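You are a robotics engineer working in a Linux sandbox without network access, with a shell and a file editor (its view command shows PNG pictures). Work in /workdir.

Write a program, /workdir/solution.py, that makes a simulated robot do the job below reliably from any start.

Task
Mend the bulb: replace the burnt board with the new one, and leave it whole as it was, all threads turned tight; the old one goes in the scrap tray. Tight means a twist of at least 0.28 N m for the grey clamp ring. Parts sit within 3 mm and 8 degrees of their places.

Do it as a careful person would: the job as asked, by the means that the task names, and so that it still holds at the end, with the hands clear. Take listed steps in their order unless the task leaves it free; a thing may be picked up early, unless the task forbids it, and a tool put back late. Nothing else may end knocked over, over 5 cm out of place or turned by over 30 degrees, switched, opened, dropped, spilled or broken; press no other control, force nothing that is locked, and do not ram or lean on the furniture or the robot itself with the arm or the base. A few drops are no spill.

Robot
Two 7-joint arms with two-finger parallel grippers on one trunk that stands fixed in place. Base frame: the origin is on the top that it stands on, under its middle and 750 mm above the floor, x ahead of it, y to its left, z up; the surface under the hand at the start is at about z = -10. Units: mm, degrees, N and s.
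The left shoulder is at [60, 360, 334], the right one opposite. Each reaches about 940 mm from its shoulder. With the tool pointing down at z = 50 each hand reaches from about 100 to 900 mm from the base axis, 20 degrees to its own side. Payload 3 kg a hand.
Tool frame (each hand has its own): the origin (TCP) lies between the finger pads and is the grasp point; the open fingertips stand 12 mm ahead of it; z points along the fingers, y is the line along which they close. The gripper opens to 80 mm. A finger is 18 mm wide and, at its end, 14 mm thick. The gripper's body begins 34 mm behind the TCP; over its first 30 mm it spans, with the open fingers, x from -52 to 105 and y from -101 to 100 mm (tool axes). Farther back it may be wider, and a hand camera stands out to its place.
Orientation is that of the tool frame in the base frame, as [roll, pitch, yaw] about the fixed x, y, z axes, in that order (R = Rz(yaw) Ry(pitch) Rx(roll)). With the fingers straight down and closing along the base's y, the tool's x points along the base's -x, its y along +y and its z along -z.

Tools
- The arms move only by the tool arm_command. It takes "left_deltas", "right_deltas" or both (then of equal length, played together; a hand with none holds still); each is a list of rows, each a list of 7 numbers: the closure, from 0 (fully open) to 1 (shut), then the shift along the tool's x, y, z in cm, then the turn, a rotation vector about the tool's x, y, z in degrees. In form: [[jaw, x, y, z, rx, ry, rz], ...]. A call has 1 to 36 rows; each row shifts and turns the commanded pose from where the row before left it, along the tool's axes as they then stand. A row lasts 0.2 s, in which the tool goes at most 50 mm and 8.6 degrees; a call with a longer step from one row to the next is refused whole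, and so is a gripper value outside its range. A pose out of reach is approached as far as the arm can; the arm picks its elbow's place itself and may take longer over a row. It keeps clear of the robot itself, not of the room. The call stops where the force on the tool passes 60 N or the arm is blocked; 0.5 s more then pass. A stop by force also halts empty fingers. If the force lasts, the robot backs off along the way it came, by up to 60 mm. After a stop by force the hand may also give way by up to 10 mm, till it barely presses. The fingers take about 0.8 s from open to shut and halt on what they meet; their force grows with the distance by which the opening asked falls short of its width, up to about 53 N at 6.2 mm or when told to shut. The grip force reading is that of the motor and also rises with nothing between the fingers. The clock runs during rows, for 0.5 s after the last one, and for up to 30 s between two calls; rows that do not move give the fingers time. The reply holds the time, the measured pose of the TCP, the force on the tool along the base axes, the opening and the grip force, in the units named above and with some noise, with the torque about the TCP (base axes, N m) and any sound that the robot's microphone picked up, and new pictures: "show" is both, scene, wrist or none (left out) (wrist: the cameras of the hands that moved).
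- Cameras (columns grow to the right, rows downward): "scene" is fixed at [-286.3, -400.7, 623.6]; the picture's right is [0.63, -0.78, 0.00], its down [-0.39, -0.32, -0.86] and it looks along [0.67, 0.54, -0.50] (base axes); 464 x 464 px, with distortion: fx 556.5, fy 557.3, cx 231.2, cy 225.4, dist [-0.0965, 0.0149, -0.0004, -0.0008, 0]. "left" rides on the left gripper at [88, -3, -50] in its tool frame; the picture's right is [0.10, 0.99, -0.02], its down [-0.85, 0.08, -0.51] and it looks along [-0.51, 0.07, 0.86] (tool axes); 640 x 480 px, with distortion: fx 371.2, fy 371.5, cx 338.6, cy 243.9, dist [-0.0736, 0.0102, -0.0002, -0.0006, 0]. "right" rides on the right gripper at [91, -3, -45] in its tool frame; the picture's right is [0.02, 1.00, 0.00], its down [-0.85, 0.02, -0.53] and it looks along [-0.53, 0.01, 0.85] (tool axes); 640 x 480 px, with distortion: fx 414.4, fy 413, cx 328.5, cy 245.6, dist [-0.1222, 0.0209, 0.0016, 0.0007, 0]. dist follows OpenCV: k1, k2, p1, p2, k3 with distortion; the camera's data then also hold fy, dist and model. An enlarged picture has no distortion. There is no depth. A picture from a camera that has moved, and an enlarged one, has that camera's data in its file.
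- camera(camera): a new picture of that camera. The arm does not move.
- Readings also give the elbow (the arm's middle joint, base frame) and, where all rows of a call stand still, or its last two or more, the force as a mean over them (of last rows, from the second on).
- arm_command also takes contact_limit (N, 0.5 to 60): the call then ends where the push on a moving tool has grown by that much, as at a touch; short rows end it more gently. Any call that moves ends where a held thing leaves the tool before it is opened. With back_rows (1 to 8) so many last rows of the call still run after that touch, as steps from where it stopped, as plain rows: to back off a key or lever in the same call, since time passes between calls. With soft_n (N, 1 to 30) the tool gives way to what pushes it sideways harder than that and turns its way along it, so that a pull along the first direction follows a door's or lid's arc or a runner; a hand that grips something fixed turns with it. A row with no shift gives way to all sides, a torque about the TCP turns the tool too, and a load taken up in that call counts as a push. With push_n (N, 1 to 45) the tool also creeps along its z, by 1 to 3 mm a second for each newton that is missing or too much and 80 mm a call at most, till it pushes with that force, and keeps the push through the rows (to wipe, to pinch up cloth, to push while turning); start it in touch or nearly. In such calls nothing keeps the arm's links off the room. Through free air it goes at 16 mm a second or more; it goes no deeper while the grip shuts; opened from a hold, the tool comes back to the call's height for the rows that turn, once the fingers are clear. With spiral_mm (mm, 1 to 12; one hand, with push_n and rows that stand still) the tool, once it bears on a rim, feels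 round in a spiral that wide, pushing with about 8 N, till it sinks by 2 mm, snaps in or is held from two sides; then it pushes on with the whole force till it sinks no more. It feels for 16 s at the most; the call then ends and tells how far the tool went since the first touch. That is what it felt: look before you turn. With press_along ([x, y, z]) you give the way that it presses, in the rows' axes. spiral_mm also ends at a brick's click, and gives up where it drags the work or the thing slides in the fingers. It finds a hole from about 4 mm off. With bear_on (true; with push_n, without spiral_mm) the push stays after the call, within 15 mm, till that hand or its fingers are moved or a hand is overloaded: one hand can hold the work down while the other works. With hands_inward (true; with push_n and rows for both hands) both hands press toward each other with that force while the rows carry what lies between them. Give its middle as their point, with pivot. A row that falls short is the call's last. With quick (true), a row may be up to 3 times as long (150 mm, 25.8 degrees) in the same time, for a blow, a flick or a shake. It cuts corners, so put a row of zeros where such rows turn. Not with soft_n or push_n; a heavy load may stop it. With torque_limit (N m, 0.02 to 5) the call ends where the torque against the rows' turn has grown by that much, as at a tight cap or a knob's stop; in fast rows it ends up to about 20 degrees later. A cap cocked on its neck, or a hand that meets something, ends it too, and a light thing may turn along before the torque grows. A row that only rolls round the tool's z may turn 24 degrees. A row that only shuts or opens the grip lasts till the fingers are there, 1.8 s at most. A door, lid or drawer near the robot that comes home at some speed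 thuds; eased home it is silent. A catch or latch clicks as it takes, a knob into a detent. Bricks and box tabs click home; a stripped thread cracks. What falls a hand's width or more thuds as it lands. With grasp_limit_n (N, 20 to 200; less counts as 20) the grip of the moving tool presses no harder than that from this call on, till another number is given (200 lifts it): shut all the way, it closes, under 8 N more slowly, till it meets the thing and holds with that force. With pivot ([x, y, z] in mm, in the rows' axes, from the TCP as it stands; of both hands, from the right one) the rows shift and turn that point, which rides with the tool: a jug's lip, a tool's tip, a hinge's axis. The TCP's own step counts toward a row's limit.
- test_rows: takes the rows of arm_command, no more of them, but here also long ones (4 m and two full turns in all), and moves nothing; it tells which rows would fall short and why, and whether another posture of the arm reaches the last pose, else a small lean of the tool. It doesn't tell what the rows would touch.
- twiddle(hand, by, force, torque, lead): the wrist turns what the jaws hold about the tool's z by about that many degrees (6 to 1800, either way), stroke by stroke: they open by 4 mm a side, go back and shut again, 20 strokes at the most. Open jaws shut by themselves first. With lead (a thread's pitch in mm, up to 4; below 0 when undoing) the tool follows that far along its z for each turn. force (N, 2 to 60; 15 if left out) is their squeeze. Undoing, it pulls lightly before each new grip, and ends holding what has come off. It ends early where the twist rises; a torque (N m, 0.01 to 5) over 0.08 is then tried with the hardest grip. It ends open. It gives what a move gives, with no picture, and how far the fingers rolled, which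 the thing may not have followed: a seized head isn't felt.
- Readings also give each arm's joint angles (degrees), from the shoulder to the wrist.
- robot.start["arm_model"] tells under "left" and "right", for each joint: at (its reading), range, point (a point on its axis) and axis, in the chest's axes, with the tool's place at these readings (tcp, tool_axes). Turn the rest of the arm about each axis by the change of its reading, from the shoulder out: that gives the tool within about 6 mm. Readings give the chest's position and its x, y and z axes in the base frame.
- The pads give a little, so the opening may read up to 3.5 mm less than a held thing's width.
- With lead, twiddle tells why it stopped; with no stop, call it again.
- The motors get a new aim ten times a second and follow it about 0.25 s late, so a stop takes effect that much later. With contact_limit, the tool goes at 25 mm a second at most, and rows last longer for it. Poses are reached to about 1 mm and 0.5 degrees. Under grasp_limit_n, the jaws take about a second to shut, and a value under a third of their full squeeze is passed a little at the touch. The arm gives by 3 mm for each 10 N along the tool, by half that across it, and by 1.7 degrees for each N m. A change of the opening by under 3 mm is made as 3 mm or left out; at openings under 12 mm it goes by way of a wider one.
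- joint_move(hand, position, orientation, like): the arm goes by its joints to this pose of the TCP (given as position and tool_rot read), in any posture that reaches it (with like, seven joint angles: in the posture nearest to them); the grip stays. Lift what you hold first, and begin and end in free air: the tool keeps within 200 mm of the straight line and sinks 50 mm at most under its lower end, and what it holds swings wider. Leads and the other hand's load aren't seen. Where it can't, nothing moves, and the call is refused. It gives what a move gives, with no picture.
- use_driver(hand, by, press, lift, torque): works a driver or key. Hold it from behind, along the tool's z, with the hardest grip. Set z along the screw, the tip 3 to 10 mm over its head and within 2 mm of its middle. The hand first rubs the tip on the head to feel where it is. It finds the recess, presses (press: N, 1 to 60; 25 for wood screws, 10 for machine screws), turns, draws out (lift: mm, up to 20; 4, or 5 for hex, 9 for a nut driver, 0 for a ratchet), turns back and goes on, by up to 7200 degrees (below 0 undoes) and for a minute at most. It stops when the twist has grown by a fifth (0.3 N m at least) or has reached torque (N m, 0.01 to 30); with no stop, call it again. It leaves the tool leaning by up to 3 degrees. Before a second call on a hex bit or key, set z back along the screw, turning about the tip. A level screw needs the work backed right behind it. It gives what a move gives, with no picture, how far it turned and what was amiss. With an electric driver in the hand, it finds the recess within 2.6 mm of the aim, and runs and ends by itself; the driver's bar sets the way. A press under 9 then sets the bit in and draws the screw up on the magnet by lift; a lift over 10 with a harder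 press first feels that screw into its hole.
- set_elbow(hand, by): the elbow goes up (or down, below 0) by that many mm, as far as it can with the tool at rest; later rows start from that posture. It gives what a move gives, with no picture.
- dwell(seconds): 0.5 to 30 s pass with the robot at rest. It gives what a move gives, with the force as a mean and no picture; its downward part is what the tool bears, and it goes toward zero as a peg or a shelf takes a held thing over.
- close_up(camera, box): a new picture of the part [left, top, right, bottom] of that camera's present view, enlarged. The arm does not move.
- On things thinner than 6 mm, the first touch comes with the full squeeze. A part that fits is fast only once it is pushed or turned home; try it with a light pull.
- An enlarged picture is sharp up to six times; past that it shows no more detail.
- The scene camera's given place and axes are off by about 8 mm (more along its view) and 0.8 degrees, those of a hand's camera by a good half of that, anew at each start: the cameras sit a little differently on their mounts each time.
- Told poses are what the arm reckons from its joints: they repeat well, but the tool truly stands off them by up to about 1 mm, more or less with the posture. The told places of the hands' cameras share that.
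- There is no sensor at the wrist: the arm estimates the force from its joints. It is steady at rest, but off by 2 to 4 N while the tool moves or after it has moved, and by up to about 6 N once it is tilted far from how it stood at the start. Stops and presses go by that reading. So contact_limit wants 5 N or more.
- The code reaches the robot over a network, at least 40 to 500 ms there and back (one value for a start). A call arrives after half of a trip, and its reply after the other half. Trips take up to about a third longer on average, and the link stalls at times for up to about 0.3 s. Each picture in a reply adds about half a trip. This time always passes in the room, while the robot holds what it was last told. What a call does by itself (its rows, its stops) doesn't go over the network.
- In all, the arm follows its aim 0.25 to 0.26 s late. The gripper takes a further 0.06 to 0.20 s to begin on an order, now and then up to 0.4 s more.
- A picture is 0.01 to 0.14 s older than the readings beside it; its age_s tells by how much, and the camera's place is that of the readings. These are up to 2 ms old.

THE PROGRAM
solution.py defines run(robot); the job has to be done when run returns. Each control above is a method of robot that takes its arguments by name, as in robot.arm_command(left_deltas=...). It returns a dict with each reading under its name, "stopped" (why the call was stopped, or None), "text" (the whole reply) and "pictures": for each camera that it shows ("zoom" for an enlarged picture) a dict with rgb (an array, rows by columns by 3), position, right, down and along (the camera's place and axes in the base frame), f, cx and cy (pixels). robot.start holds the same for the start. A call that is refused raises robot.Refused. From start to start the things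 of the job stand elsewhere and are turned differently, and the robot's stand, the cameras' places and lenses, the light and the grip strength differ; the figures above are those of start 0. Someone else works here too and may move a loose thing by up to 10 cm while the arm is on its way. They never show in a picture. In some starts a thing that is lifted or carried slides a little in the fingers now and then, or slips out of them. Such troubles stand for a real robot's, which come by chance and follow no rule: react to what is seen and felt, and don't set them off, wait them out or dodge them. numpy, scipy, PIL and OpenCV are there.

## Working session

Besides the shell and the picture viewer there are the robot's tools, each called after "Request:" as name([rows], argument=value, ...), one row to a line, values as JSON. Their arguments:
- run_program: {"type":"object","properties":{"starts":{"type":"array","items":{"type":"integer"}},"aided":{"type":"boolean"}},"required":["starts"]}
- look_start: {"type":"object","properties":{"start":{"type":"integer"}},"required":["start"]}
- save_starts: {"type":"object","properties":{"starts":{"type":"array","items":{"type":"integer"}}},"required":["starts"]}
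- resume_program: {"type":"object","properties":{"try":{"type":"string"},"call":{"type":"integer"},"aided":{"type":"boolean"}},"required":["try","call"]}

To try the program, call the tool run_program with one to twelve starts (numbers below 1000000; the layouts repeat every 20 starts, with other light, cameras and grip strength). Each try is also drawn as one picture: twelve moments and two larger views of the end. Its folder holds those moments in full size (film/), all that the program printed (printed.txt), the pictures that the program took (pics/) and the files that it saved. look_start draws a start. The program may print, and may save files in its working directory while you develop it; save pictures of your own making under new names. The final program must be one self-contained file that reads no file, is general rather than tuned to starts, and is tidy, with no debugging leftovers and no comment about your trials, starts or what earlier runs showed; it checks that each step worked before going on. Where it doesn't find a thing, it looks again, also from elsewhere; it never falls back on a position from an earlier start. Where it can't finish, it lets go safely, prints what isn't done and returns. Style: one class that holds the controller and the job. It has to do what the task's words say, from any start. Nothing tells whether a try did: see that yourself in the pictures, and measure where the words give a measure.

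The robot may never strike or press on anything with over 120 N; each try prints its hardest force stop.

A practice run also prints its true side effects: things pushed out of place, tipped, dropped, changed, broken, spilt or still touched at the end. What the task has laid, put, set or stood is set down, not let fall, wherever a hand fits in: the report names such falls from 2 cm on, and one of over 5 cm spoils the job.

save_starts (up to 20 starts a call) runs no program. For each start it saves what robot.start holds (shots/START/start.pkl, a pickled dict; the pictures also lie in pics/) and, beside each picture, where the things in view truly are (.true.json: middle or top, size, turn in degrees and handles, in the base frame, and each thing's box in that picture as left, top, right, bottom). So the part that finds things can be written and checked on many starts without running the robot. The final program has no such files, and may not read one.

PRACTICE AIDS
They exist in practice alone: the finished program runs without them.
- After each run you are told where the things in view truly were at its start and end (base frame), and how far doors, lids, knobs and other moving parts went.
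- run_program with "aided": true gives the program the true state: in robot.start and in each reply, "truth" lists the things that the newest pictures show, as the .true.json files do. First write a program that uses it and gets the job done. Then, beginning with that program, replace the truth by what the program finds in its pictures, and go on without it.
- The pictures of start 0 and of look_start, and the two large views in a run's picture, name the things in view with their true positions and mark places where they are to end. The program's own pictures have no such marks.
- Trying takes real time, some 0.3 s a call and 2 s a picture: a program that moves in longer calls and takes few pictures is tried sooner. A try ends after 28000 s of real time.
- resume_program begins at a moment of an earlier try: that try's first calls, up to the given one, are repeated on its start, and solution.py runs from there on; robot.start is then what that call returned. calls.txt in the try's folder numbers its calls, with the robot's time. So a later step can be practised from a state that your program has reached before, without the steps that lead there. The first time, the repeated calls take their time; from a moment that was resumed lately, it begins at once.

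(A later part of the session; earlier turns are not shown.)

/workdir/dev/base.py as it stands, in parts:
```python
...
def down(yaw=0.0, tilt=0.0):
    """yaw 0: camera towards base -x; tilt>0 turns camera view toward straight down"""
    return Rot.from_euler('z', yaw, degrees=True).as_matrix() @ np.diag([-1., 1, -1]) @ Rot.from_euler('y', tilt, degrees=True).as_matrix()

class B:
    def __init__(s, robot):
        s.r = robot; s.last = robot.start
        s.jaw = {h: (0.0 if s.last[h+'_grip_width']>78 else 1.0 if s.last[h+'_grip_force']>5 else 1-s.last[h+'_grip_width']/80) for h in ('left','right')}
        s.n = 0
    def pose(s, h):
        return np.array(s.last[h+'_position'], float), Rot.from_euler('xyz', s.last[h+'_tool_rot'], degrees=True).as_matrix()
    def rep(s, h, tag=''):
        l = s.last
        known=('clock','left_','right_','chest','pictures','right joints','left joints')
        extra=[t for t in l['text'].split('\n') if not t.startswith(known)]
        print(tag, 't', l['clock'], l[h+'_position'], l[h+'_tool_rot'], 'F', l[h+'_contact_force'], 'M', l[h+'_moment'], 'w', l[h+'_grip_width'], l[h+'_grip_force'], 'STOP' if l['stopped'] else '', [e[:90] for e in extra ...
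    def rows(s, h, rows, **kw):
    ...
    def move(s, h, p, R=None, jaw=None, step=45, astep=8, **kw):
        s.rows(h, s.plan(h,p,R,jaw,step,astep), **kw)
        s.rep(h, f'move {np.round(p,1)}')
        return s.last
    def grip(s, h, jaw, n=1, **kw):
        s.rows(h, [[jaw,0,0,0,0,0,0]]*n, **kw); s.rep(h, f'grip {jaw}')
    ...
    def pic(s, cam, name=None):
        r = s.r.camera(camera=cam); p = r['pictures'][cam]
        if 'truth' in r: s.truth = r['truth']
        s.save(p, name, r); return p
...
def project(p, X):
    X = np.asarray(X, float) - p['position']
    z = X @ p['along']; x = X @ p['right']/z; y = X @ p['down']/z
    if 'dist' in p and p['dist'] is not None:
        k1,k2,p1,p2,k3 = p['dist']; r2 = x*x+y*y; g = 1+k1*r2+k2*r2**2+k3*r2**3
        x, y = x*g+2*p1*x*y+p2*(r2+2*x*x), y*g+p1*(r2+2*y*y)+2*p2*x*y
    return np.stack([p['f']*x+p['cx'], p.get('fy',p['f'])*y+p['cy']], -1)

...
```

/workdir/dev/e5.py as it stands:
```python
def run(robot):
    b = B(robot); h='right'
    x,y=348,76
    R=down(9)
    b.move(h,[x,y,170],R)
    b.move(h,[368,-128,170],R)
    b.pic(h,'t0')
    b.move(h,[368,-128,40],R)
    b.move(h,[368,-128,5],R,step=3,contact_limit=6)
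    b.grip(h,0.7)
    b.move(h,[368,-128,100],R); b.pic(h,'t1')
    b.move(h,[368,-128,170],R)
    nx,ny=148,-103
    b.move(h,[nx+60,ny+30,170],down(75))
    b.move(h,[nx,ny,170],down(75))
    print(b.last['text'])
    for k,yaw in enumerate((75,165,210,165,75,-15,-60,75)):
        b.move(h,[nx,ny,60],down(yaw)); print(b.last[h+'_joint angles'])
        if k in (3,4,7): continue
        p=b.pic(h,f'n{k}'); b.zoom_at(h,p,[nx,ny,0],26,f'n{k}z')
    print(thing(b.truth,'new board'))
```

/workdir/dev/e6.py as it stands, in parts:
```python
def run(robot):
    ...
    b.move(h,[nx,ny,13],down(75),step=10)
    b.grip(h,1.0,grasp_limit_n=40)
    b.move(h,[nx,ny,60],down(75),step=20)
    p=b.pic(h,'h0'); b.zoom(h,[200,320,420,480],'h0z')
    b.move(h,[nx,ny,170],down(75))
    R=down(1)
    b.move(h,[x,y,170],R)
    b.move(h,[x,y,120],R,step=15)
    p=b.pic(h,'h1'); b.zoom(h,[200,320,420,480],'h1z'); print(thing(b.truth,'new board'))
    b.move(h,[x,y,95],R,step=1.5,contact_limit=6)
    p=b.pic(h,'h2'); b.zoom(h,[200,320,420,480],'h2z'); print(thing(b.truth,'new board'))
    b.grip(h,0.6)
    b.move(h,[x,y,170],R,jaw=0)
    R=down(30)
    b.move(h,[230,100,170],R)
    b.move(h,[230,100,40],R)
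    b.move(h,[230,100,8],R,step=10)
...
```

View /workdir/pics/m.png

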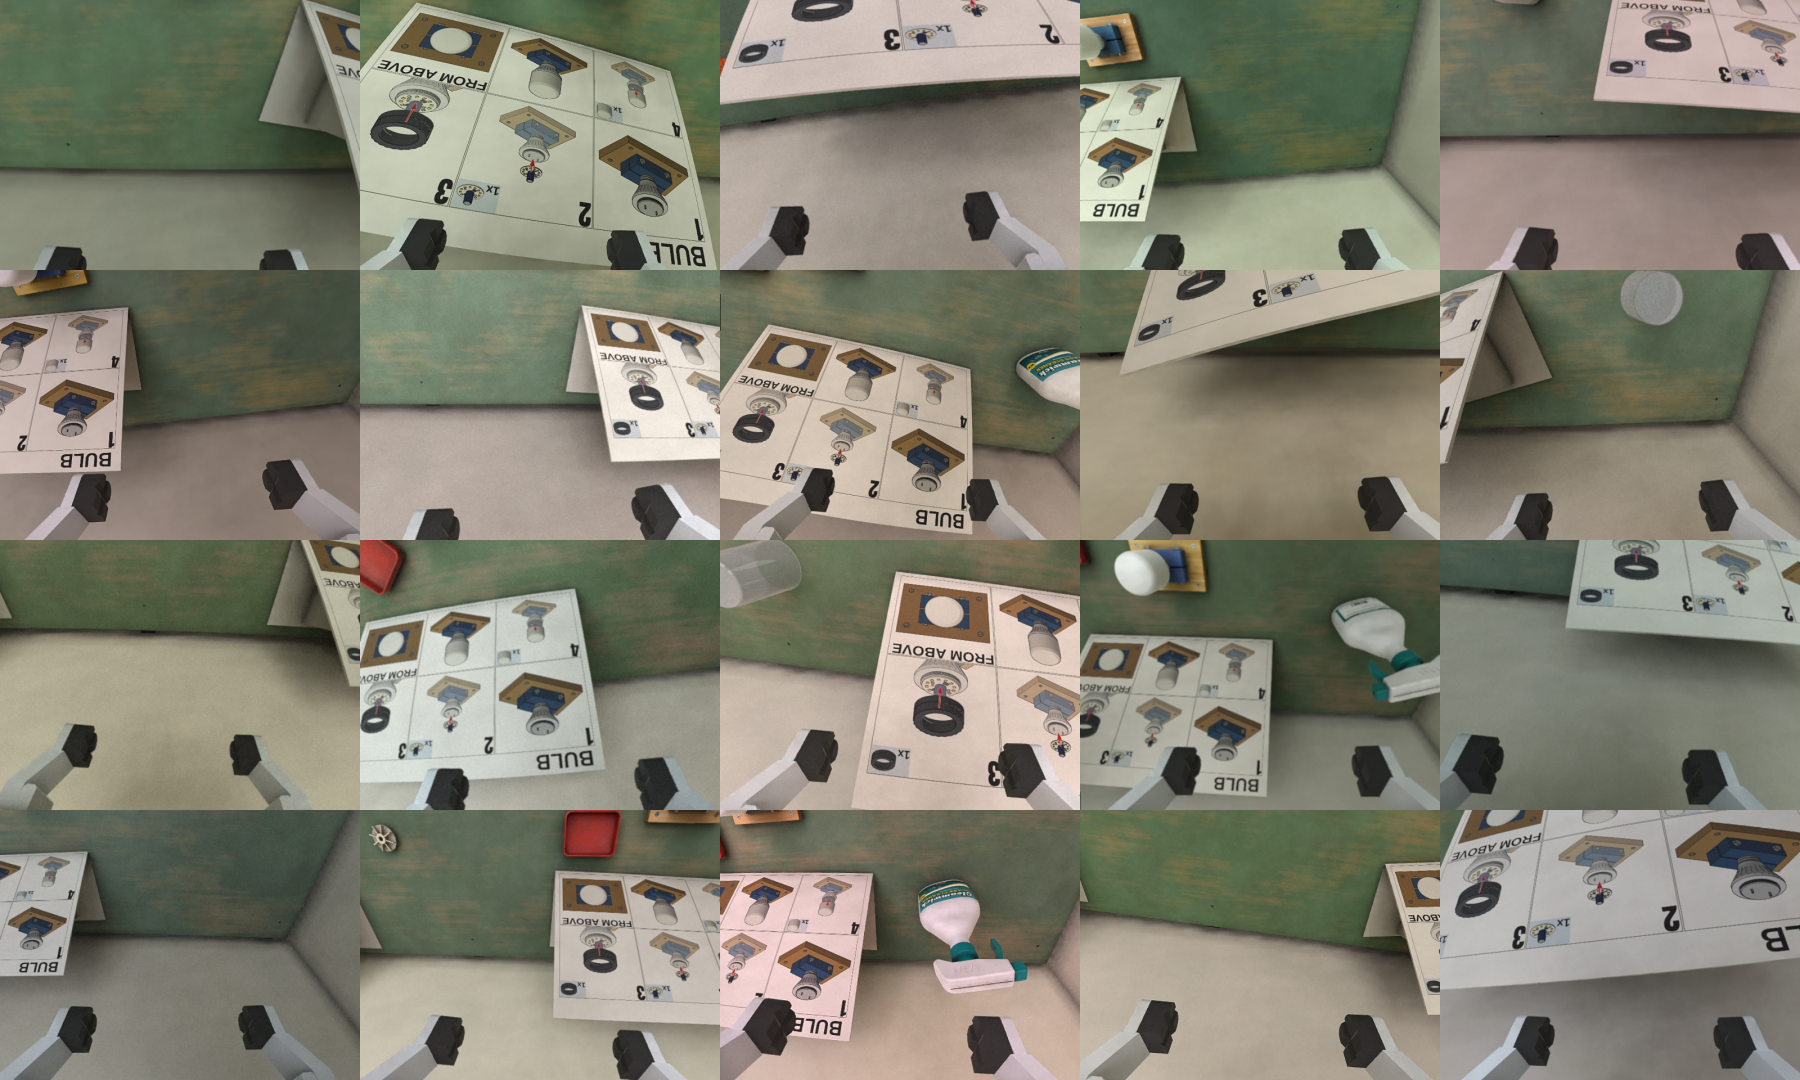

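```bash
cd /workdir && cat > dev/a1.py <<'EOF'
from scipy import ndimage as ndi
class A(B):
    def __init__(s, robot):
        super().__init__(robot); s.h='right'; s.T={}; s.upd(robot.start); s.cmd={h:s.pose(h) for h in ('left','right')}
        s.k=0
    def upd(s,r):
        for t in r.get('truth') or []:
            if 'centre' in t: s.T[t['name']]=t
    def t(s,n):
        for k,v in s.T.items():
            if n in k: return v
    def c(s,n): return np.array(s.t(n)['centre'])
    def rows(s,h,rows,free=False,**kw):
        for i in range(0,len(rows),36):
            ch=[[float(v) for v in r] for r in rows[i:i+36]]
            p0,R0=s.cmd[h]; p,R=p0,R0
            for r in ch: p=p+R@np.array(r[1:4])*10; R=R@Rot.from_rotvec(r[4:],degrees=True).as_matrix()
            s.last=s.r.arm_command(**{h+'_deltas':ch},**kw); s.jaw[h]=ch[-1][0]
            m,Rm=s.pose(h)
            if s.last['stopped']:
                d=p-p0
                if "row's line" in s.last['stopped'] and d@d>0: s.cmd[h]=(p0+d*((m-p0)@d)/(d@d),R)
                else: s.cmd[h]=(m,Rm)
                break
            s.cmd[h]=(p,R)
            if free and np.linalg.norm(m-p)>4: print('RESYNC',m-p); s.cmd[h]=(m,Rm)
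        return s.last
    def plan(s,h,p,R=None,jaw=None,step=45,astep=8):
        keep=s.pose; s.pose=lambda h:s.cmd[h]
        r=B.plan(s,h,p,R,jaw,step,astep); s.pose=keep; return r
    def go(s,p,R=None,jaw=None,step=45,h=None,**kw):
        h=h or s.h
        r=s.plan(h,p,R,jaw,step)
        if not kw: r=r+[[r[-1][0],0,0,0,0,0,0]]
        s.rows(h,r,free=not kw,**kw); s.rep(h,f'go {np.round(p,1)} e={np.round(s.pose(h)[0]-s.cmd[h][0],1)}')
        return s.last
    def snap(s,name,X=None,rad=30):
        r=s.r.camera(camera=s.h); p=r['pictures'][s.h]; s.upd(r); s.keep(p,name,r)
        if X is not None:
            u=project(p,X); d=(np.array(X)-p['position'])@p['along']; k=max(rad*p['f']/d,54)
            box=[max(0,u[0]-k),max(0,u[1]-k*.75),min(640,u[0]+k),min(480,u[1]+k*.75)]
            r=s.r.close_up(camera=s.h,box=[int(v) for v in box]); s.keep(r['pictures']['zoom'],name+'_z',r)
    def keep(s,p,name,r):
        s.k+=1
        pickle.dump(dict(p,truth=dict(s.T),pose=s.pose(s.h),width=s.last[s.h+'_grip_width'],q=s.last[s.h+'_joint angles']),open(f'{s.k:02d}_{name}.pkl','wb'))
    def held(s,n,name,rad=36):
        p,R=s.pose(s.h); s.snap(name,p+R@[3,0,22],rad)
        t=s.t(n); print('HELD',name,np.round(R.T@(np.array(t['centre'])-p),1),'tilt',t['tilt'],'yaw',round((t['yaw']-s.last[s.h+'_tool_rot'][2])%360,1),'w',s.last[s.h+'_grip_width'])
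        if np.linalg.norm(np.array(t['centre'])-p)>30:
            s.go([p[0],p[1],300],down(30,30)); s.snap('lost'); raise RuntimeError('LOST '+str(s.t(n)))
        return np.array(t['centre'])-p
    def hmap(s,skip=()):
        X,Y=np.meshgrid(np.arange(-100,800,5.),np.arange(-600,700,5.),indexing='ij'); H=np.full(X.shape,s.zt)
        def box(c,sx,sy,yaw,top):
            a=np.radians(yaw); u=(X-c[0])*np.cos(a)+(Y-c[1])*np.sin(a); v=-(X-c[0])*np.sin(a)+(Y-c[1])*np.cos(a)
            m=(abs(u)<sx/2)&(abs(v)<sy/2); H[m]=np.maximum(H,top(v) if callable(top) else top)[m]
        for k,t in s.T.items():
            if any(n in k for n in skip): continue
            top=t['foot_top_z'][1]
            if k=='leaflet': top=lambda v,t=t:np.minimum(t['foot_top_z'][1],(v+t['size'][1]/2)*2.2+s.zt)
            box(t['centre'],t['size'][0],t['size'][1],t['yaw'],top)
        box([0,0],170,120,0,300); box([30,360],280,230,0,400); box([30,-360],280,230,0,400)
        if 'bulb' not in skip:
            box(s.ax,130,90,s.byaw,s.zt+14); box(s.ax,70,62,s.byaw,s.zt+115)
        s.X,s.Y,s.H,s.D=X,Y,H,{}
    def clear(s,p,yaw,w=80):
        P=[(x,y,-34) for x in(-50,0,35) for y in np.linspace(-101,101,7)]+[(x,y,-34) for x in (70,120) for y in(-28,28)]+[(x,y,5) for x in(-10,10) for y in(-w/2-20,w/2+20)]+[(0,0,5)]
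        W=np.array(P)@down(yaw).T+p; o=1e9
        for q in W:
            l=int((q[2]-5)//5)
            if l not in s.D: s.D[l]=ndi.distance_transform_edt(s.H<=max(l*5,s.zt+3))*5
            o=min(o,s.D[l][int(round((q[0]+100)/5)),int(round((q[1]+600)/5))])
        return o
    def best(s,p,pref=30,w=80):
        return max(range(-30,211,10),key=lambda a:min(s.clear(p,a,w),45)-0.05*abs(a-pref))
    def spot(s,dz):
        b=None
        for x in range(170,460,20):
            for y in range(-200,400,20):
                r=np.hypot(x-60,y+360)
                if r<320 or r>700 or np.hypot(x-s.c('new board')[0],y-s.c('new board')[1])<100: continue
                for a in(0,30,60,90):
                    v=min(s.clear(np.array([x,y,s.zt+dz]),a),40)-0.05*np.hypot(x-s.ax[0],y-s.ax[1])-0.02*abs(a-30)
                    if b is None or v>b[0]: b=(v,x,y,a)
        return b[1:]
    def F(s): return np.array(s.last[s.h+'_contact_force'])
    def put(s,x,y,a,z,jaw):
        s.go([x,y,s.zc],down(a)); s.go([x,y,z+12]); s.go([x,y,z-10],step=3,contact_limit=6); s.grip(s.h,jaw); s.go([x,y,s.zc],jaw=jaw)
    def job(s):
        h=s.h; d=s.t('dome'); s.ax=np.array(d['centre'][:2]); s.byaw=d['yaw']; zf,ztop=d['foot_top_z']; s.zt=s.t('leaflet')['foot_top_z'][0]
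        k=(ztop-s.zt)/134; x,y=s.ax; s.zc=zf+75
        print('SCALE',k,'zt',s.zt)
        p=s.pose('left')[0]; s.go([p[0],p[1],420],h='left'); s.go([330,500,450],h='left')
        p=s.pose(h)[0]; s.go([p[0],p[1],400])
        for i,(px,py,yaw,tilt) in enumerate([(440,-150,0,42),(290,-150,0,25),(290,50,0,25),(440,60,0,42),(440,250,0,42),(290,230,0,25)]):
            s.go([px,py,380],down(yaw,tilt)); s.snap(f'ov{i}')
        for i,(yaw,tilt) in enumerate([(0,32),(90,32),(90,0),(30,0),(-30,0)]):
            R=down(yaw,tilt); s.go(np.array([x,y,zf])-R@(np.array([88,0,-46])+np.array([-.55,0,.83])*(300 if tilt else 260)),R); s.snap(f'mid{i}')
        s.hmap(('dome','bulb','ring','burnt')); a0=s.best(np.array([x,y,zf+17]))
        print('CLEAR',[(a,round(s.clear(np.array([x,y,zf+17]),a))) for a in range(-30,211,15)])
        s.go([x,y,ztop+45],down(a0)); s.snap('dome',[x,y,ztop-20],50)
        s.go([x,y,ztop-20],step=15); s.grip(h,1.0,grasp_limit_n=40)
        for i in range(10):
            s.rows(h,[[1,0,0,-0.15,0,0,0]]); s.rep(h,'pull')
            if 'pop' in s.last['text']: break
        s.go([x,y,zf+60],step=10); s.go([x,y,s.zc]); o=s.held('dome','dome_a',45)
        s.hmap(('dome',)); dx,dy,da=s.spot(28)
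        s.go([dx,dy,s.zc],down(da)); o=s.held('dome','dome_b',45)
        s.put(dx,dy,da,s.zt+24.5*k-o[2],0)
        s.go([x,y,s.zc],down(a0)); s.snap('ring',[x,y,zf+12],42)
        s.hmap(('bulb','ring','burnt'))
        lo=max(range(-30,91,10),key=lambda a:min(45,*[s.clear(np.array([x,y,zf+17]),b) for b in range(a,a+121,10)])-0.03*abs(a))
        s.go([x,y,zf+50],down(lo),jaw=0.1); s.go([x,y,zf+17],step=5,contact_limit=8)
        for i in range(10):
            s.rows(h,[[1,0,0,0,0,0,0]]+[[1,0,0,-0.15*20/360,0,0,-20]]*6,grasp_limit_n=200); s.rep(h,'undo')
            if i>=4:
                z0=s.pose(h)[0][2]; s.rows(h,[[1,0,0,-0.3,0,0,0]]); s.rep(h,'try')
                if s.pose(h)[0][2]-z0>1.7: break
                s.rows(h,[[1,0,0,0.3,0,0,0]])
            s.rows(h,[[0.2,0,0,0,0,0,0]]+[[0.2,0,0,0,0,0,24]]*5)
        print('UNDONE after',(i+1)*120)
        s.go([x,y,zf+50],step=8); s.go([x,y,s.zc]); s.held('ring','ring_a')
        s.hmap(('ring',)); rx,ry,ra=s.spot(17)
        s.go([rx,ry,s.zc],down(ra)); o=s.held('ring','ring_b'); s.put(rx,ry,ra,s.zt+8.5*k-o[2],0)
        ab=s.byaw+90
        s.go([x,y,s.zc],down(ab)); s.go([x,y,zf+50],jaw=0.6); s.snap('old',[x,y,zf+10],40)
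        s.go([x,y,zf+27*k+0.5],step=5,contact_limit=8); s.grip(h,1.0); s.held('burnt','old_a',30)
        s.go([x,y,zf+50],step=6); s.go([x,y,s.zc]); s.held('burnt','old_b',30)
        s.hmap(('tray','burnt')); c=s.c('tray'); ta=s.best(np.array([c[0],c[1],s.zt+26]),w=25)
        s.go([c[0],c[1],s.zc],down(ta)); o=s.held('burnt','old_c',30); c=s.c('tray')
        s.put(c[0],c[1],ta,s.zt+4+11*k-o[2],0.7); s.snap('tray')
        for a in (ab+60,ab): 
            s.go([x,y,s.zc],down(a)); s.go([x,y,zf+40]); s.snap('pins',[x,y,zf+8],40); s.go([x,y,s.zc])
        for i in range(3):
            c=s.c('new board'); s.hmap(('new board',)); pref=(s.t('new board')['yaw']+90+30)%180-30
            na=s.best(np.array([c[0],c[1],s.zt+22]),pref,w=32); print('NEW',pref,na,s.clear(np.array([c[0],c[1],s.zt+22]),na,32))
            s.go([c[0],c[1],s.zc],down(na),jaw=0.55); s.snap('new_hi'); s.go([c[0],c[1],s.zt+50]); s.snap('new_lo',[c[0],c[1],s.zt+6],32)
            if np.linalg.norm(s.c('new board')-c)<2: break
            print('MOVED'); s.go([c[0],c[1],s.zc])
        s.go([c[0],c[1],s.zt+22*k+0.5],step=5,contact_limit=8); s.grip(h,1.0)
        if s.last[h+'_grip_width']<5: s.go([c[0],c[1],300],down(30,30)); s.snap('lost'); raise RuntimeError('EMPTY')
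        s.held('new board','new_a',30); s.go([c[0],c[1],s.zc])
        a=(na+s.byaw-s.t('new board')['yaw']+40)%180-40
        s.go([x,y,s.zc],down(a)); s.go([x,y,zf+45],step=15); o=s.held('new board','new_b',30)
        o=o*(np.linalg.norm(o[:2])>1.3)
        s.go([x-o[0],y-o[1],zf+43],step=5); s.go([x-o[0],y-o[1],zf+20],step=1.5,contact_limit=6); o=s.held('new board','new_c',30); print('SEAT',s.t('new board'))
        s.grip(h,0.6); s.go([x,y,zf+50]); s.snap('new_in',[x,y,zf+10],40); s.go([x,y,s.zc],jaw=0)
        s.go([rx,ry,s.zc],down(ra)); s.snap('ring_hi'); c=s.c('ring'); s.go([c[0],c[1],s.zc]); s.go([c[0],c[1],s.zt+50]); s.snap('ring_lo',c,42)
        s.go([c[0],c[1],s.zt+17],step=5,contact_limit=8); s.grip(h,1.0); s.held('ring','ring_c'); s.go([c[0],c[1],s.zc])
        s.go([x,y,s.zc],down(lo+120)); s.go([x,y,zf+50],step=15); o=s.held('ring','ring_d'); o=o*(np.linalg.norm(o[:2])>1.3)
        s.go([x-o[0],y-o[1],zf+45]); s.go([x-o[0],y-o[1],zf+10],step=2,contact_limit=6); s.held('ring','ring_e'); print('RINGON',s.t('ring'))
        s.rows(h,[[1,0,0,0.1,0,0,0]])
        for i in range(12):
            s.grip(h,1.0,grasp_limit_n=25)
            s.rows(h,[[1,0,0,0.15*12/360,0,0,12]]*10,torque_limit=0.35); s.rep(h,'do')
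            if s.last['stopped']: break
            s.rows(h,[[0.2,0,0,0,0,0,0]]+[[0.2,0,0,0,0,0,-24]]*5)
        s.snap('ring_f'); print('RUNDOWN',i,s.t('ring'))
        s.grip(h,0.2); s.go([x,y,zf+17],down(lo+60)); s.grip(h,1.0,grasp_limit_n=200)
        for i in range(25):
            s.rows(h,[[1,0,0,0,0,0,1.5]]); s.rep(h,'tight')
            if s.last[h+'_moment'][2]>0.65: break
        s.grip(h,0); s.go([x,y,zf+50]); s.snap('ring_g',[x,y,zf+12],42); print('TIGHT',s.t('ring'),s.byaw); s.go([x,y,s.zc])
        s.go([dx,dy,s.zc],down(da)); s.snap('dome_hi'); c=s.c('dome'); s.go([c[0],c[1],s.zc]); s.go([c[0],c[1],s.zt+85]); s.snap('dome_lo',c,50)
        s.go([c[0],c[1],s.zt+49*k-20],step=15); s.grip(h,1.0,grasp_limit_n=35); s.held('dome','dome_c',45); s.go([c[0],c[1],s.zc])
        s.go([x,y,s.zc],down(a0)); o=s.held('dome','dome_d',45); o=o*(np.linalg.norm(o[:2])>1.3)
        s.go([x-o[0],y-o[1],zf+65]); s.go([x-o[0],y-o[1],zf+15],step=3,contact_limit=6); s.held('dome','dome_e',45)
        s.grip(h,0); s.go([x,y,ztop+25]); s.snap('dome_f'); print('DOMEON',s.t('dome')); s.grip(h,0.85); s.go([x,y,ztop+5],step=2,contact_limit=6)
        for i in range(14):
            F=s.F(); dl=s.cmd[h][1].T@np.array([F[0]*.01,F[1]*.01,-0.15])
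            s.rows(h,[[0.85,*dl,0,0,0]]); s.rep(h,'push')
            if 'snap' in s.last['text'] or s.F()[2]>52: break
        print('PUSH',s.F(),'snap' in s.last['text'])
        s.go([x,y,ztop+40],step=10); s.go([x,y,330],jaw=0); s.snap('end'); print('END',s.t('dome'),d)

def run(robot):
    import sys,io,contextlib,traceback
    f=open('log.txt','w')
    with contextlib.redirect_stdout(f):
        try: A(robot).job()
        except Exception: traceback.print_exc(file=f); err=traceback.format_exc()[-200:]
        else: err='ok'
    f.close(); print(err)
EOF
cat dev/base.py dev/a1.py > solution.py
```

```text
(no output)
```

Request:
run_program(starts=[1,2,4,9], aided=true)

```text
start 1: the program ran to its end; ended at 141 s after 129 calls; force stops 0; side effects: none; picture: runs/012_start1/film.png
truly, at the start (base frame, mm): new board middle [156.0, 207.0, 7.0], turned 146.0 degrees; white bulb dome middle [281.0, 245.0, 101.0], turned -86.0 degrees; scrap tray top [285.0, -19.0, 1.0], turned 67.0 degrees; leaflet middle [465.0, 175.0, 131.0], turned -89.0 degrees; copper armature middle [570.0, -179.0, 53.0], turned 89.0 degrees
truly, at the end (base frame, mm): new board middle [156.0, 207.0, 7.0], turned 146.0 degrees; grey clamp ring middle [309.0, -141.0, 5.0], turned 105.0 degrees; white bulb dome middle [249.0, 120.0, 20.0], turned -26.0 degrees; burnt board middle [284.0, -19.0, 11.0], turned -70.0 degrees; scrap tray top [285.0, -19.0, 1.0], turned 67.0 degrees; leaflet middle [465.0, 175.0, 131.0], turned -89.0 degrees; scrap tray middle [285.0, -19.0, 9.0], turned 67.0 degrees
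[1],300],down(30,30)); s.snap('lost'); raise RuntimeError('EMPTY')
                                                                                     ^^^^^^^^^^^^^^^^^^^^^^^^^^^
RuntimeError: EMPTY

start 2: the program ran to its end; ended at 315 s after 242 calls; force stops 0; side effects: none; picture: runs/012_start2/film.png
truly, at the start (base frame, mm): new board middle [279.0, -21.0, 9.0], turned 95.0 degrees; white bulb dome middle [373.0, 116.0, 104.0], turned -88.0 degrees; scrap tray top [359.0, -54.0, 3.0], turned 91.0 degrees; leaflet middle [545.0, 40.0, 124.0], turned -92.0 degrees; spray bottle middle [685.0, -376.0, 134.0], turned -139.0 degrees
truly, at the end (base frame, mm): grey clamp ring middle [373.0, 116.0, 88.0], turned -102.0 degrees; white bulb dome middle [373.0, 116.0, 104.0], turned -88.0 degrees; burnt board middle [357.0, -55.0, 13.0], turned -84.0 degrees; scrap tray top [359.0, -54.0, 3.0], turned 91.0 degrees; leaflet middle [545.0, 40.0, 124.0], turned -92.0 degrees; scrap tray middle [359.0, -54.0, 11.0], turned 91.0 degrees
ok

start 4: the program ran to its end; ended at 158 s after 117 calls; force stops 1, the hardest at 201 N; side effects: none; picture: runs/012_start4/film.png
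truly, at the start (base frame, mm): new board middle [135.0, 184.0, 10.0], turned 162.0 degrees; white bulb dome middle [214.0, 138.0, 106.0], turned -93.0 degrees; frosted plastic cup middle [358.0, 568.0, 62.0], turned 117.0 degrees; leaflet middle [432.0, 144.0, 135.0], turned -80.0 degrees; copper armature middle [213.0, 504.0, 53.0], turned -25.0 degrees
truly, at the end (base frame, mm): new board middle [135.0, 184.0, 10.0], turned 162.0 degrees; grey clamp ring middle [331.0, -179.0, 8.0], turned -121.0 degrees; scrap tray middle [158.0, -46.0, 12.0], turned -131.0 degrees; leaflet middle [432.0, 144.0, 135.0], turned -80.0 degrees; frosted plastic cup middle [358.0, 568.0, 62.0], turned 117.0 degrees
[1],300],down(30,30)); s.snap('lost'); raise RuntimeError('EMPTY')
                                                                                     ^^^^^^^^^^^^^^^^^^^^^^^^^^^
RuntimeError: EMPTY

start 9: the program ran to its end; ended at 253 s after 209 calls; force stops 0; side effects: none; picture: runs/012_start9/film.png
truly, at the start (base frame, mm): new board middle [342.0, -104.0, 3.0], turned 141.0 degrees; white bulb dome middle [323.0, 32.0, 101.0], turned -95.0 degrees; scrap tray top [313.0, -275.0, -4.0], turned -88.0 degrees; leaflet middle [554.0, 118.0, 121.0], turned -83.0 degrees; spray bottle middle [571.0, -379.0, 127.0], turned -40.0 degrees; scrap tray middle [313.0, -275.0, 3.0], turned -88.0 degrees
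truly, at the end (base frame, mm): white bulb dome middle [323.0, 32.0, 101.0], turned -93.0 degrees; burnt board middle [311.0, -276.0, 7.0], turned -40.0 degrees; scrap tray top [313.0, -275.0, -4.0], turned -88.0 degrees; leaflet middle [554.0, 118.0, 121.0], turned -83.0 degrees
ok
```

```bash
cd /workdir/runs; for s in 1 4; do echo == $s; grep -E '^[A-Z]|heard|STOP' 012_start$s/log.txt | grep -v 'changed by as much' | cut -c1-260; grep -B8 Traceback 012_start$s/log.txt | cut -c1-200; done
```

```text
== 1
SCALE 0.9552238805970149 zt -4.0
RESYNC [ -0.1 -54.2  -1.6]
RESYNC [ 18.5        -21.57390724   1.24245313]
RESYNC [ -0.46860279 -37.3         -0.5       ]
CLEAR [(-30, 0), (-15, 0), (0, 0), (15, 10), (30, 35), (45, 20), (60, 10), (75, 18), (90, 15), (105, 5), (120, 11), (135, 38), (150, 25), (165, 20), (180, 25), (195, 20), (210, 20)]
pull t 36.4 [280.9, 245.9, 120.2] [179.8, 0.2, -150.2] F [0.8, 0.2, 0.9] M [-0.04, 0.11, 0.02] w 56.6 36.5  ['heard: pop']
HELD dome_a [0.5 0.6 4.1] tilt 0 yaw 64.3 w 56.8
HELD dome_b [-0.   0.3  4. ] tilt 0 yaw 64.3 w 56.8
UNDONE after 960
HELD ring_a [-0.1  0.4  8.9] tilt 0 yaw 194.9 w 48.6
HELD ring_b [-0.1 -0.3  9.4] tilt 0 yaw 195.0 w 48.6
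HELD old_a [-0.2  0.2  9.8] tilt 0 yaw 90.3 w 11.1
HELD old_b [-0.3  0.3  9.5] tilt 0 yaw 90.3 w 11.1
HELD old_c [ 0.6 -0.1  9.7] tilt 0 yaw 90.1 w 11.1
NEW 56.0 60 0.0
RESYNC [24.2  7.4 -0.4]
RESYNC [ 24.3   7.4 105.5]
RESYNC [  24.2    7.1 -145.2]
Traceback (most recent call last):
RuntimeError: EMPTY
RESYNC [24.2  7.4 -0.4]
go [156. 207. 152.] e=[0. 0. 0.] t 137.4 [180.2, 214.4, 151.6] [-179.9, 0.3, -130.9] F [-0.1, -0.8, -0.8] M [0.08, 0.03, 0.16] w 36.1 0.0  ['right hand out of reach, approached as far as the arm can: 
RESYNC [ 24.3   7.4 105.5]
go [156. 207.  46.] e=[0. 0. 0.] t 138.3 [180.3, 214.4, 151.5] [-179.9, 0.2, -131.0] F [-0.1, -0.8, -0.8] M [0.1, 0.03, 0.15] w 36.1 0.1  ['right hand out of reach, approached as far as the arm can: r
go [156.  207.   17.5] e=[ 24.3   7.4 134. ] t 139.4 [180.3, 214.4, 151.5] [-179.9, 0.2, -131.0] F [-0.2, -0.8, -0.8] M [0.09, 0.01, 0.15] w 36.1 0.1  ['right hand out of reach, approached as far as t
grip 1.0 t 140.5 [180.3, 214.3, 150.9] [-179.9, 0.2, -131.0] F [-0.1, -0.7, -0.5] M [0.07, 0.01, 0.1] w 0.0 28.0  []
RESYNC [  24.2    7.1 -145.2]
go [156. 207. 300.] e=[0. 0. 0.] t 141.3 [180.2, 214.1, 154.8] [-179.9, -0.3, -131.0] F [0.6, -0.4, -0.7] M [0.02, 0.07, 0.17] w 0.0 27.7  ['right hand out of reach, approached as far as the arm can: 
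Traceback (most recent call last):
== 4
SCALE 0.9776119402985075 zt -1.0
go [ 440 -150  380] e=[0. 0. 0.] t 5.7 [485.3, -30.3, 392.7] [179.6, -20.9, -178.7] F [-0.8, 1.3, 1.2] M [-0.08, 0.2, -0.05] w 80.2 0.2 STOP ['the right wrist leant on something, up to 67 N', 'hardest press of base, trunk or arm so far: 65 N', 'stops so far: 1
go [440  60 380] e=[0. 0. 0.] t 12.9 [418.3, 60.0, 382.6] [-179.5, -39.8, -179.8] F [-1.5, 2.8, -0.5] M [0.01, 0.12, -0.05] w 80.2 0.1 STOP ['the right wrist leant on something, up to 133 N', 'hardest press of base, trunk or arm so far: 65 N', 'stops so far: 2
go [440 250 380] e=[0. 0. 0.] t 14.3 [418.2, 60.9, 382.1] [-179.4, -39.8, -179.8] F [-1.8, 2.6, 0.1] M [0.03, 0.03, -0.06] w 80.2 0.0 STOP ['the right wrist leant on something, up to 34 N', 'hardest press of base, trunk or arm so far: 65 N', 'stops so far: 3',
RESYNC [10.2        -9.77390724 -0.05754687]
RESYNC [-1.68602792e-01 -6.50000000e+00  5.68434189e-14]
CLEAR [(-30, 30), (-15, 40), (0, 18), (15, 25), (30, 25), (45, 16), (60, 20), (75, 40), (90, 60), (105, 51), (120, 57), (135, 51), (150, 45), (165, 25), (180, 10), (195, 25), (210, 25)]
pull t 40.9 [214.2, 138.0, 116.5] [179.9, 0.2, 160.3] F [0.6, 0.8, -1.6] M [-0.1, 0.27, -0.18] w 57.8 39.6  ['heard: pop', 'hardest press of base, trunk or arm so far: 65 N', 'stops so far: 3']
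HELD dome_a [ 0.7 -0.1  4.8] tilt 0 yaw 105.7 w 58.1
HELD dome_b [-0.1  0.2  4.3] tilt 0 yaw 105.9 w 58.1
UNDONE after 720
HELD ring_a [-0.5  0.7  9.4] tilt 0 yaw 328.8 w 49.8
HELD ring_b [-1.   0.9 10. ] tilt 0 yaw 328.5 w 49.8
HELD old_a [ 0.1 -0.9 11. ] tilt 0 yaw 89.7 w 11.4
HELD old_b [ 0.1  0.2 10.4] tilt 0 yaw 88.8 w 11.4
RESYNC [29.8 98.5  0.5]
HELD old_c [-0.5  0.2 10.5] tilt 0 yaw 89.1 w 11.4
RESYNC [29.9 98.5  0.5]
NEW 72.0 70 0.0
RESYNC [ 3.7 -2.3  0.9]
go [135. 184.  49.] e=[0. 0. 0.] t 152.9 [135.1, 184.2, 59.9] [-179.9, 0.0, -113.4] F [-1.3, -0.6, 0.5] M [-0.04, -0.18, 0.01] w 36.5 0.0 STOP ['hardest press of base, trunk or arm so far: 65 N', 'stops so far: 4, the hardest at 201 N', 'stopped in row 4 (righ
RESYNC [   0.6    0.4 -225.6]
Traceback (most recent call last):
RuntimeError: EMPTY
NEW 72.0 70 0.0
RESYNC [ 3.7 -2.3  0.9]
go [135. 184. 157.] e=[0. 0. 0.] t 150.2 [138.7, 181.7, 157.9] [179.9, 0.0, -113.2] F [-0.6, 0.2, -0.5] M [0.07, 0.04, -0.18] w 36.5 0.0  ['right hand out of reach, approached as far as the arm can: r
go [135. 184.  49.] e=[0. 0. 0.] t 152.9 [135.1, 184.2, 59.9] [-179.9, 0.0, -113.4] F [-1.3, -0.6, 0.5] M [-0.04, -0.18, 0.01] w 36.5 0.0 STOP ['hardest press of base, trunk or arm so far: 65 N', 'sto
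go [135. 184.  21.] e=[-0.1 -0.2  0. ] t 155.0 [135.0, 184.0, 59.7] [-179.7, 0.1, -113.4] F [-1.0, 0.7, 1.4] M [-0.16, 0.04, -0.08] w 36.5 0.1 STOP ['hardest press of base, trunk or arm so far: 65 N',
grip 1.0 t 156.2 [135.0, 183.9, 59.9] [-179.9, 0.0, -113.4] F [-0.7, 0.9, 0.2] M [-0.17, 0.12, -0.05] w 0.0 32.2  ['hardest press of base, trunk or arm so far: 65 N', 'stops so far: 4, the hardest at 
RESYNC [   0.6    0.4 -225.6]
go [135. 184. 300.] e=[0. 0. 0.] t 157.2 [135.6, 184.4, 74.4] [179.4, -2.0, -115.9] F [-0.4, 0.4, 0.0] M [-0.23, 0.1, -0.12] w 0.0 32.3  ['right hand out of reach, approached as far as the arm can: ro
Traceback (most recent call last):
```

```bash
cd /workdir/runs; for s in 2 9; do echo == $s; grep -E '^[A-Z]|heard|^tight|^push|^pull' 012_start$s/log.txt | sed -E 's/t [0-9.]+ \[[^]]*\] \[[^]]*\] //; s/.size.: \[[^]]*\], //' | cut -c1-150 | grep -v CLEAR; done
```

```text
== 2
SCALE 0.9552238805970149 zt -1.0
RESYNC [ -0.7 -54.   -0.4]
grip 1.0 F [-1.3, -2.2, -0.1] M [0.22, -0.14, -0.03] w 57.0 29.8  ['heard: pop']
pull F [0.2, -2.4, -1.7] M [0.29, -0.18, 0.04] w 57.0 30.3  []
pull F [0.4, -3.2, -1.7] M [0.39, -0.19, 0.01] w 57.0 30.3  []
pull F [0.1, -3.9, -2.2] M [0.56, -0.03, -0.04] w 57.0 30.1  []
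pull F [0.5, -3.5, -3.4] M [0.56, 0.03, -0.16] w 57.0 29.7  []
pull F [0.4, -2.9, -3.1] M [0.52, 0.07, -0.07] w 57.0 30.3  []
pull F [1.0, -2.4, -1.9] M [0.45, 0.08, -0.15] w 57.0 30.4  []
pull F [-0.3, -2.0, -4.0] M [0.4, -0.09, -0.11] w 57.0 29.5  []
pull F [-0.2, -2.0, -4.1] M [0.35, -0.01, -0.16] w 57.0 30.1  []
pull F [-1.9, -1.7, -4.6] M [0.28, -0.15, -0.19] w 57.0 29.7  []
pull F [-2.3, -2.0, -4.3] M [0.3, -0.25, -0.17] w 57.0 29.4  []
HELD dome_a [-1.4  1.   3.4] tilt 0 yaw 62.1 w 57.1
HELD dome_b [-1.  -0.3  3.6] tilt 0 yaw 63.0 w 57.1
UNDONE after 840
HELD ring_a [-2.5  0.3  7.9] tilt 0 yaw 95.1 w 49.5
HELD ring_b [-2.4  0.4  7.7] tilt 0 yaw 100.3 w 49.0
HELD old_a [-0.5  0.9 10.1] tilt 0 yaw 90.0 w 11.2
HELD old_b [-0.6  0.7  9.8] tilt 0 yaw 90.0 w 11.2
HELD old_c [-1.1  0.3 10.8] tilt 0 yaw 96.1 w 11.2
NEW 5.0 10 25.0
MOVED
NEW 5.0 50 35.0
HELD new_a [-1.6  0.3 12.6] tilt 0 yaw 225.2 w 11.1
HELD new_b [-1.5  1.  11.8] tilt 0 yaw 224.9 w 11.1
HELD new_c [-1.4  0.7 12.5] tilt 0 yaw 224.9 w 11.1
SEAT {'name': 'new board', 'centre': [372.0, 115.0, 96.0], 'yaw': 92.0, 'tilt': 0, 'foot_top_z': [86.0, 107.0]}
HELD ring_c [-2.   0.3  9.6] tilt 0 yaw 101.0 w 49.0
HELD ring_d [-2.2  0.2  9.2] tilt 0 yaw 101.1 w 49.0
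HELD ring_e [-2.  -0.1  9.1] tilt 0 yaw 101.1 w 49.0
RINGON {'name': 'grey clamp ring', 'centre': [373.0, 116.0, 92.0], 'yaw': 41.0, 'tilt': 0, 'foot_top_z': [83.0, 100.0]}
RUNDOWN 7 {'name': 'grey clamp ring', 'centre': [373.0, 116.0, 88.0], 'yaw': -93.0, 'tilt': 0, 'foot_top_z': [80.0, 97.0]}
tight F [1.2, -5.2, 1.4] M [0.2, 0.07, 0.01] w 49.5 30.1  []
tight F [2.3, -3.8, -1.0] M [0.13, -0.38, 0.21] w 49.5 30.0  []
tight F [2.7, -4.9, -0.2] M [0.21, -0.34, 0.32] w 49.5 29.7  []
tight F [2.7, -3.2, -0.8] M [-0.14, -0.29, 0.28] w 49.5 29.9  []
tight F [4.9, -1.6, -0.3] M [0.08, -0.03, 0.47] w 49.3 29.6  []
tight F [4.9, -1.5, -1.4] M [0.15, -0.03, 0.27] w 49.1 29.6  []
tight F [1.0, -4.5, -0.1] M [0.2, -0.18, 0.27] w 49.0 28.2  []
tight F [5.3, -1.6, -1.0] M [0.52, -0.02, 0.39] w 49.0 28.0  []
tight F [2.6, -1.6, -1.7] M [-0.05, -0.37, 0.09] w 49.0 28.2  []
tight F [4.6, -0.7, -0.9] M [0.05, -0.21, 0.62] w 49.0 28.6  []
tight F [4.2, -2.1, -0.1] M [0.5, 0.17, 0.66] w 49.0 28.3  []
TIGHT {'name': 'grey clamp ring', 'centre': [373.0, 116.0, 88.0], 'yaw': -102.0, 'tilt': 0, 'foot_top_z': [80.0, 97.0]} -88.0
HELD dome_c [0.1 0.2 3.4] tilt 0 yaw 61.7 w 55.1
HELD dome_d [-0.7  0.4  4.1] tilt 0 yaw 61.9 w 55.1
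HELD dome_e [-0.3  0.7  3.1] tilt 0 yaw 62.5 w 57.1
DOMEON {'name': 'white bulb dome', 'centre': [373.0, 116.0, 105.0], 'yaw': -89.0, 'tilt': 0, 'foot_top_z': [81.0, 129.0]}
push F [-0.5, -1.4, 2.6] M [0.19, 0.03, -0.04] w 12.4 0.2  []
push F [-2.0, -2.9, 8.0] M [0.15, 0.0, -0.06] w 12.6 0.5  []
push F [-1.0, -0.1, 9.6] M [0.11, 0.08, -0.08] w 12.6 0.3  []
push F [-1.0, -1.7, 14.1] M [0.07, 0.06, -0.07] w 12.6 0.2  []
push F [-1.2, -1.9, 16.9] M [0.01, 0.09, -0.08] w 12.6 0.3  []
push F [-4.8, -3.3, 19.2] M [-0.05, 0.17, -0.07] w 12.2 0.1  ['heard: snap']
PUSH [-4.8 -3.3 19.2] True
END {'name': 'white bulb dome', 'centre': [373.0, 116.0, 104.0], 'yaw': -88.0, 'tilt': 0, 'foot_top_z': [80.0, 127.0]} {'name': 'white bulb dome', 'ce
== 9
SCALE 1.0 zt -8.0
RESYNC [ -0.8 -53.8  -1. ]
pull F [1.0, 5.6, -6.0] M [-0.1, -0.08, -0.22] w 58.3 40.4  []
pull F [1.5, 6.4, -8.9] M [-0.07, -0.09, -0.24] w 58.3 40.8  []
pull F [-0.4, 1.5, -0.6] M [0.01, -0.18, -0.29] w 58.3 40.5  ['heard: pop']
HELD dome_a [-1.1  1.   5. ] tilt 0 yaw 55.2 w 58.6
HELD dome_b [-0.2  0.5  5.6] tilt 0 yaw 55.3 w 58.6
UNDONE after 600
HELD ring_a [-1.2 -0.2  9.1] tilt 0 yaw 207.3 w 51.1
HELD ring_b [-0.   0.8  8.7] tilt 0 yaw 206.9 w 51.1
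HELD old_a [ 0.5  1.2 12. ] tilt 0 yaw 90.2 w 11.3
HELD old_b [ 0.3  0.8 11.3] tilt 0 yaw 90.2 w 11.3
HELD old_c [-0.2  0.1 12.5] tilt 0 yaw 90.3 w 11.3
NEW 51.0 140 15.0
HELD new_a [ 0.3 -0.3 10.6] tilt 0 yaw 181.3 w 11.5
HELD new_b [ 0.6  0.3 11.1] tilt 0 yaw 181.1 w 11.5
HELD new_c [ 1.4  0.7 10.1] tilt 0 yaw 181.1 w 11.5
SEAT {'name': 'new board', 'centre': [322.0, 30.0, 100.0], 'yaw': 85.0, 'tilt': 0, 'foot_top_z': [89.0, 111.0]}
HELD ring_c [-0.9  1.   7. ] tilt 0 yaw 207.0 w 51.4
HELD ring_d [-1.4 -0.1  6.8] tilt 0 yaw 207.3 w 51.4
HELD ring_e [-1.4 -0.1  7.1] tilt 0 yaw 206.3 w 51.4
RINGON {'name': 'grey clamp ring', 'centre': [323.0, 32.0, 88.0], 'yaw': 146.0, 'tilt': 0, 'foot_top_z': [79.0, 97.0]}
RUNDOWN 5 {'name': 'grey clamp ring', 'centre': [323.0, 32.0, 85.0], 'yaw': -171.0, 'tilt': 0, 'foot_top_z': [77.0, 94.0]}
tight F [-1.6, 1.7, 0.3] M [-0.41, -1.14, 0.16] w 51.1 44.3  []
tight F [-1.0, 1.1, 2.6] M [-0.67, -0.87, -0.51] w 51.1 44.2  []
tight F [1.9, 0.3, 0.7] M [0.76, 0.77, 0.23] w 51.1 44.9  []
tight F [0.4, -2.0, 2.8] M [-0.16, -0.14, -0.17] w 51.1 44.5  []
tight F [3.2, 1.3, -0.1] M [0.65, 0.5, 0.8] w 51.1 44.4  []
TIGHT {'name': 'grey clamp ring', 'centre': [323.0, 32.0, 85.0], 'yaw': -177.0, 'tilt': 0, 'foot_top_z': [77.0, 94.0]} -95.0
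HELD dome_c [0.5 0.2 2.9] tilt 0 yaw 56.4 w 55.2
HELD dome_d [-0.1  0.8  2.5] tilt 0 yaw 56.4 w 55.2
HELD dome_e [0.1 1.1 2.7] tilt 0 yaw 56.4 w 58.6
DOMEON {'name': 'white bulb dome', 'centre': [322.0, 33.0, 103.0], 'yaw': -93.0, 'tilt': 0, 'foot_top_z': [78.0, 127.0]}
push F [0.6, 1.6, 2.8] M [-0.17, -0.2, -0.09] w 11.8 0.1  []
push F [0.2, 1.3, 10.0] M [-0.34, -0.18, -0.08] w 11.8 0.1  []
push F [0.5, -0.3, 12.6] M [-0.31, -0.15, -0.14] w 11.8 0.1  []
push F [-1.1, -0.6, 15.7] M [-0.23, -0.15, -0.19] w 11.8 0.2  []
push F [-0.3, -0.5, 20.8] M [-0.26, -0.1, -0.24] w 11.8 0.0  []
push F [-1.3, -5.6, 25.0] M [-0.09, 0.02, -0.27] w 11.8 0.0  ['heard: snap']
PUSH [-1.3 -5.6 25. ] True
END {'name': 'white bulb dome', 'centre': [323.0, 32.0, 101.0], 'yaw': -93.0, 'tilt': 0, 'foot_top_z': [77.0, 126.0]} {'name': 'white bulb dome', 'cen
```

```bash
cd /workdir && grep -h 'out of reach' runs/012_start[14]/log.txt | head -3 | cut -c1-60; python3 -c "
import pickle,json,numpy as np,cv2,sys
sys.path.insert(0,'dev')
from base import *
ims=[]
for s in [0,1,3,4,7,9,10,11,12,16,18,19]:
    d=pickle.load(open(f'shots/{s}/start.pkl','rb'))
    X,Y=np.meshgrid(np.arange(1000,-200,-4.),np.arange(1000,-600,-4.),indexing='ij')
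    P=np.stack([X,Y,X*0-5],-1); out=np.zeros(X.shape+(3,),np.uint8)
    for c in ('scene','right','left'):
        p=d['pictures'][c]; u=project(p,P).astype(np.float32); v=(P-p['position']); ok=(v@p['along']/np.linalg.norm(v,axis=-1)>0.6)&(u[...,0]>0)&(u[...,1]>0)&(u[...,0]<p['rgb'].shape[1]-1)&(u[...,1]<p['rgb'].shape[0]-1)
        out[ok]=cv2.remap(p['rgb'][:,:,::-1].copy(),u[...,0],u[...,1],1)[ok]
    for v in range(0,1001,200):
        cv2.line(out,(0,(1000-v)//4),(400,(1000-v)//4),(0,255,255)); cv2.line(out,((1000-v)//4,0),((1000-v)//4,300),(0,255,255))
    for h in ('left','right'):
        q=d[h+'_position']; cv2.circle(out,(int((1000-q[1])/4),int((1000-q[0])/4)),4,(0,0,255),-1)
    cv2.putText(out,str(s),(5,25),0,0.9,(0,0,255),2); ims.append(out)
cv2.imwrite('pics/m.png',np.vstack([np.hstack(ims[i:i+4]) for i in (0,4,8)]))
"
cat > dev/e9.py <<'EOF'
def run(robot):
    b = B(robot)
    p=b.pose('left')[0]; b.move('left',[p[0],p[1],420]); p=b.pose('right')[0]; b.move('right',[p[0],p[1],420])
    b.move('right',[380,-170,430],down(0))
    b.move('left',[380,170,430],down(0))
    b.move('left',[380,170,400],down(-90,-57))
    b.pic('left','side0')
    b.move('right',[380,-170,430],down(90)); b.pic('left','side1')
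    b.move('right',[380,-170,330],down(0)); b.pic('left','side2')
    b.move('left',[380,170,430],down(0))
    b.move('left',[330,430,600],down(0)); print(b.last['left_joint angles'],b.last['left_elbow'])
    h='right'
    b.move(h,[300,0,300],down(30))
    r=robot.test_rows(right_deltas=[[float(v) for v in r] for r in b.plan(h,[135,184,20],down(70),step=100,astep=20)]); print({k:v for k,v in r.items() if not k.startswith(('left_','right_','truth'))})
    r=robot.test_rows(right_deltas=[[float(v) for v in r] for r in b.plan(h,[100,220,20],down(70),step=100,astep=20)]); print({k:v for k,v in r.items() if not k.startswith(('left_','right_','truth'))})
    r=robot.test_rows(right_deltas=[[float(v) for v in r] for r in b.plan(h,[100,0,20],down(0),step=100,astep=20)]); print(r['text'])
    r=robot.test_rows(right_deltas=[[float(v) for v in r] for r in b.plan(h,[180,-200,20],down(30),step=100,astep=20)]); print(r['text'])
    r=robot.test_rows(right_deltas=[[0,0,0,0,0,0,170]]); print(r['text'])
EOF
cat dev/base.py dev/e9.py > solution.py
```

```text
go [440 250 380] e=[0. 0. 0.] t 12.5 [439.9, 195.8, 378.4] [
go [281.  287.3 290. ] e=[0. 0. 0.] t 18.4 [299.5, 265.7, 29
go [233.4 272.5 246.8] e=[0. 0. 0.] t 24.9 [232.9, 235.2, 24
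<string>:11: RuntimeWarning: overflow encountered in cast
```

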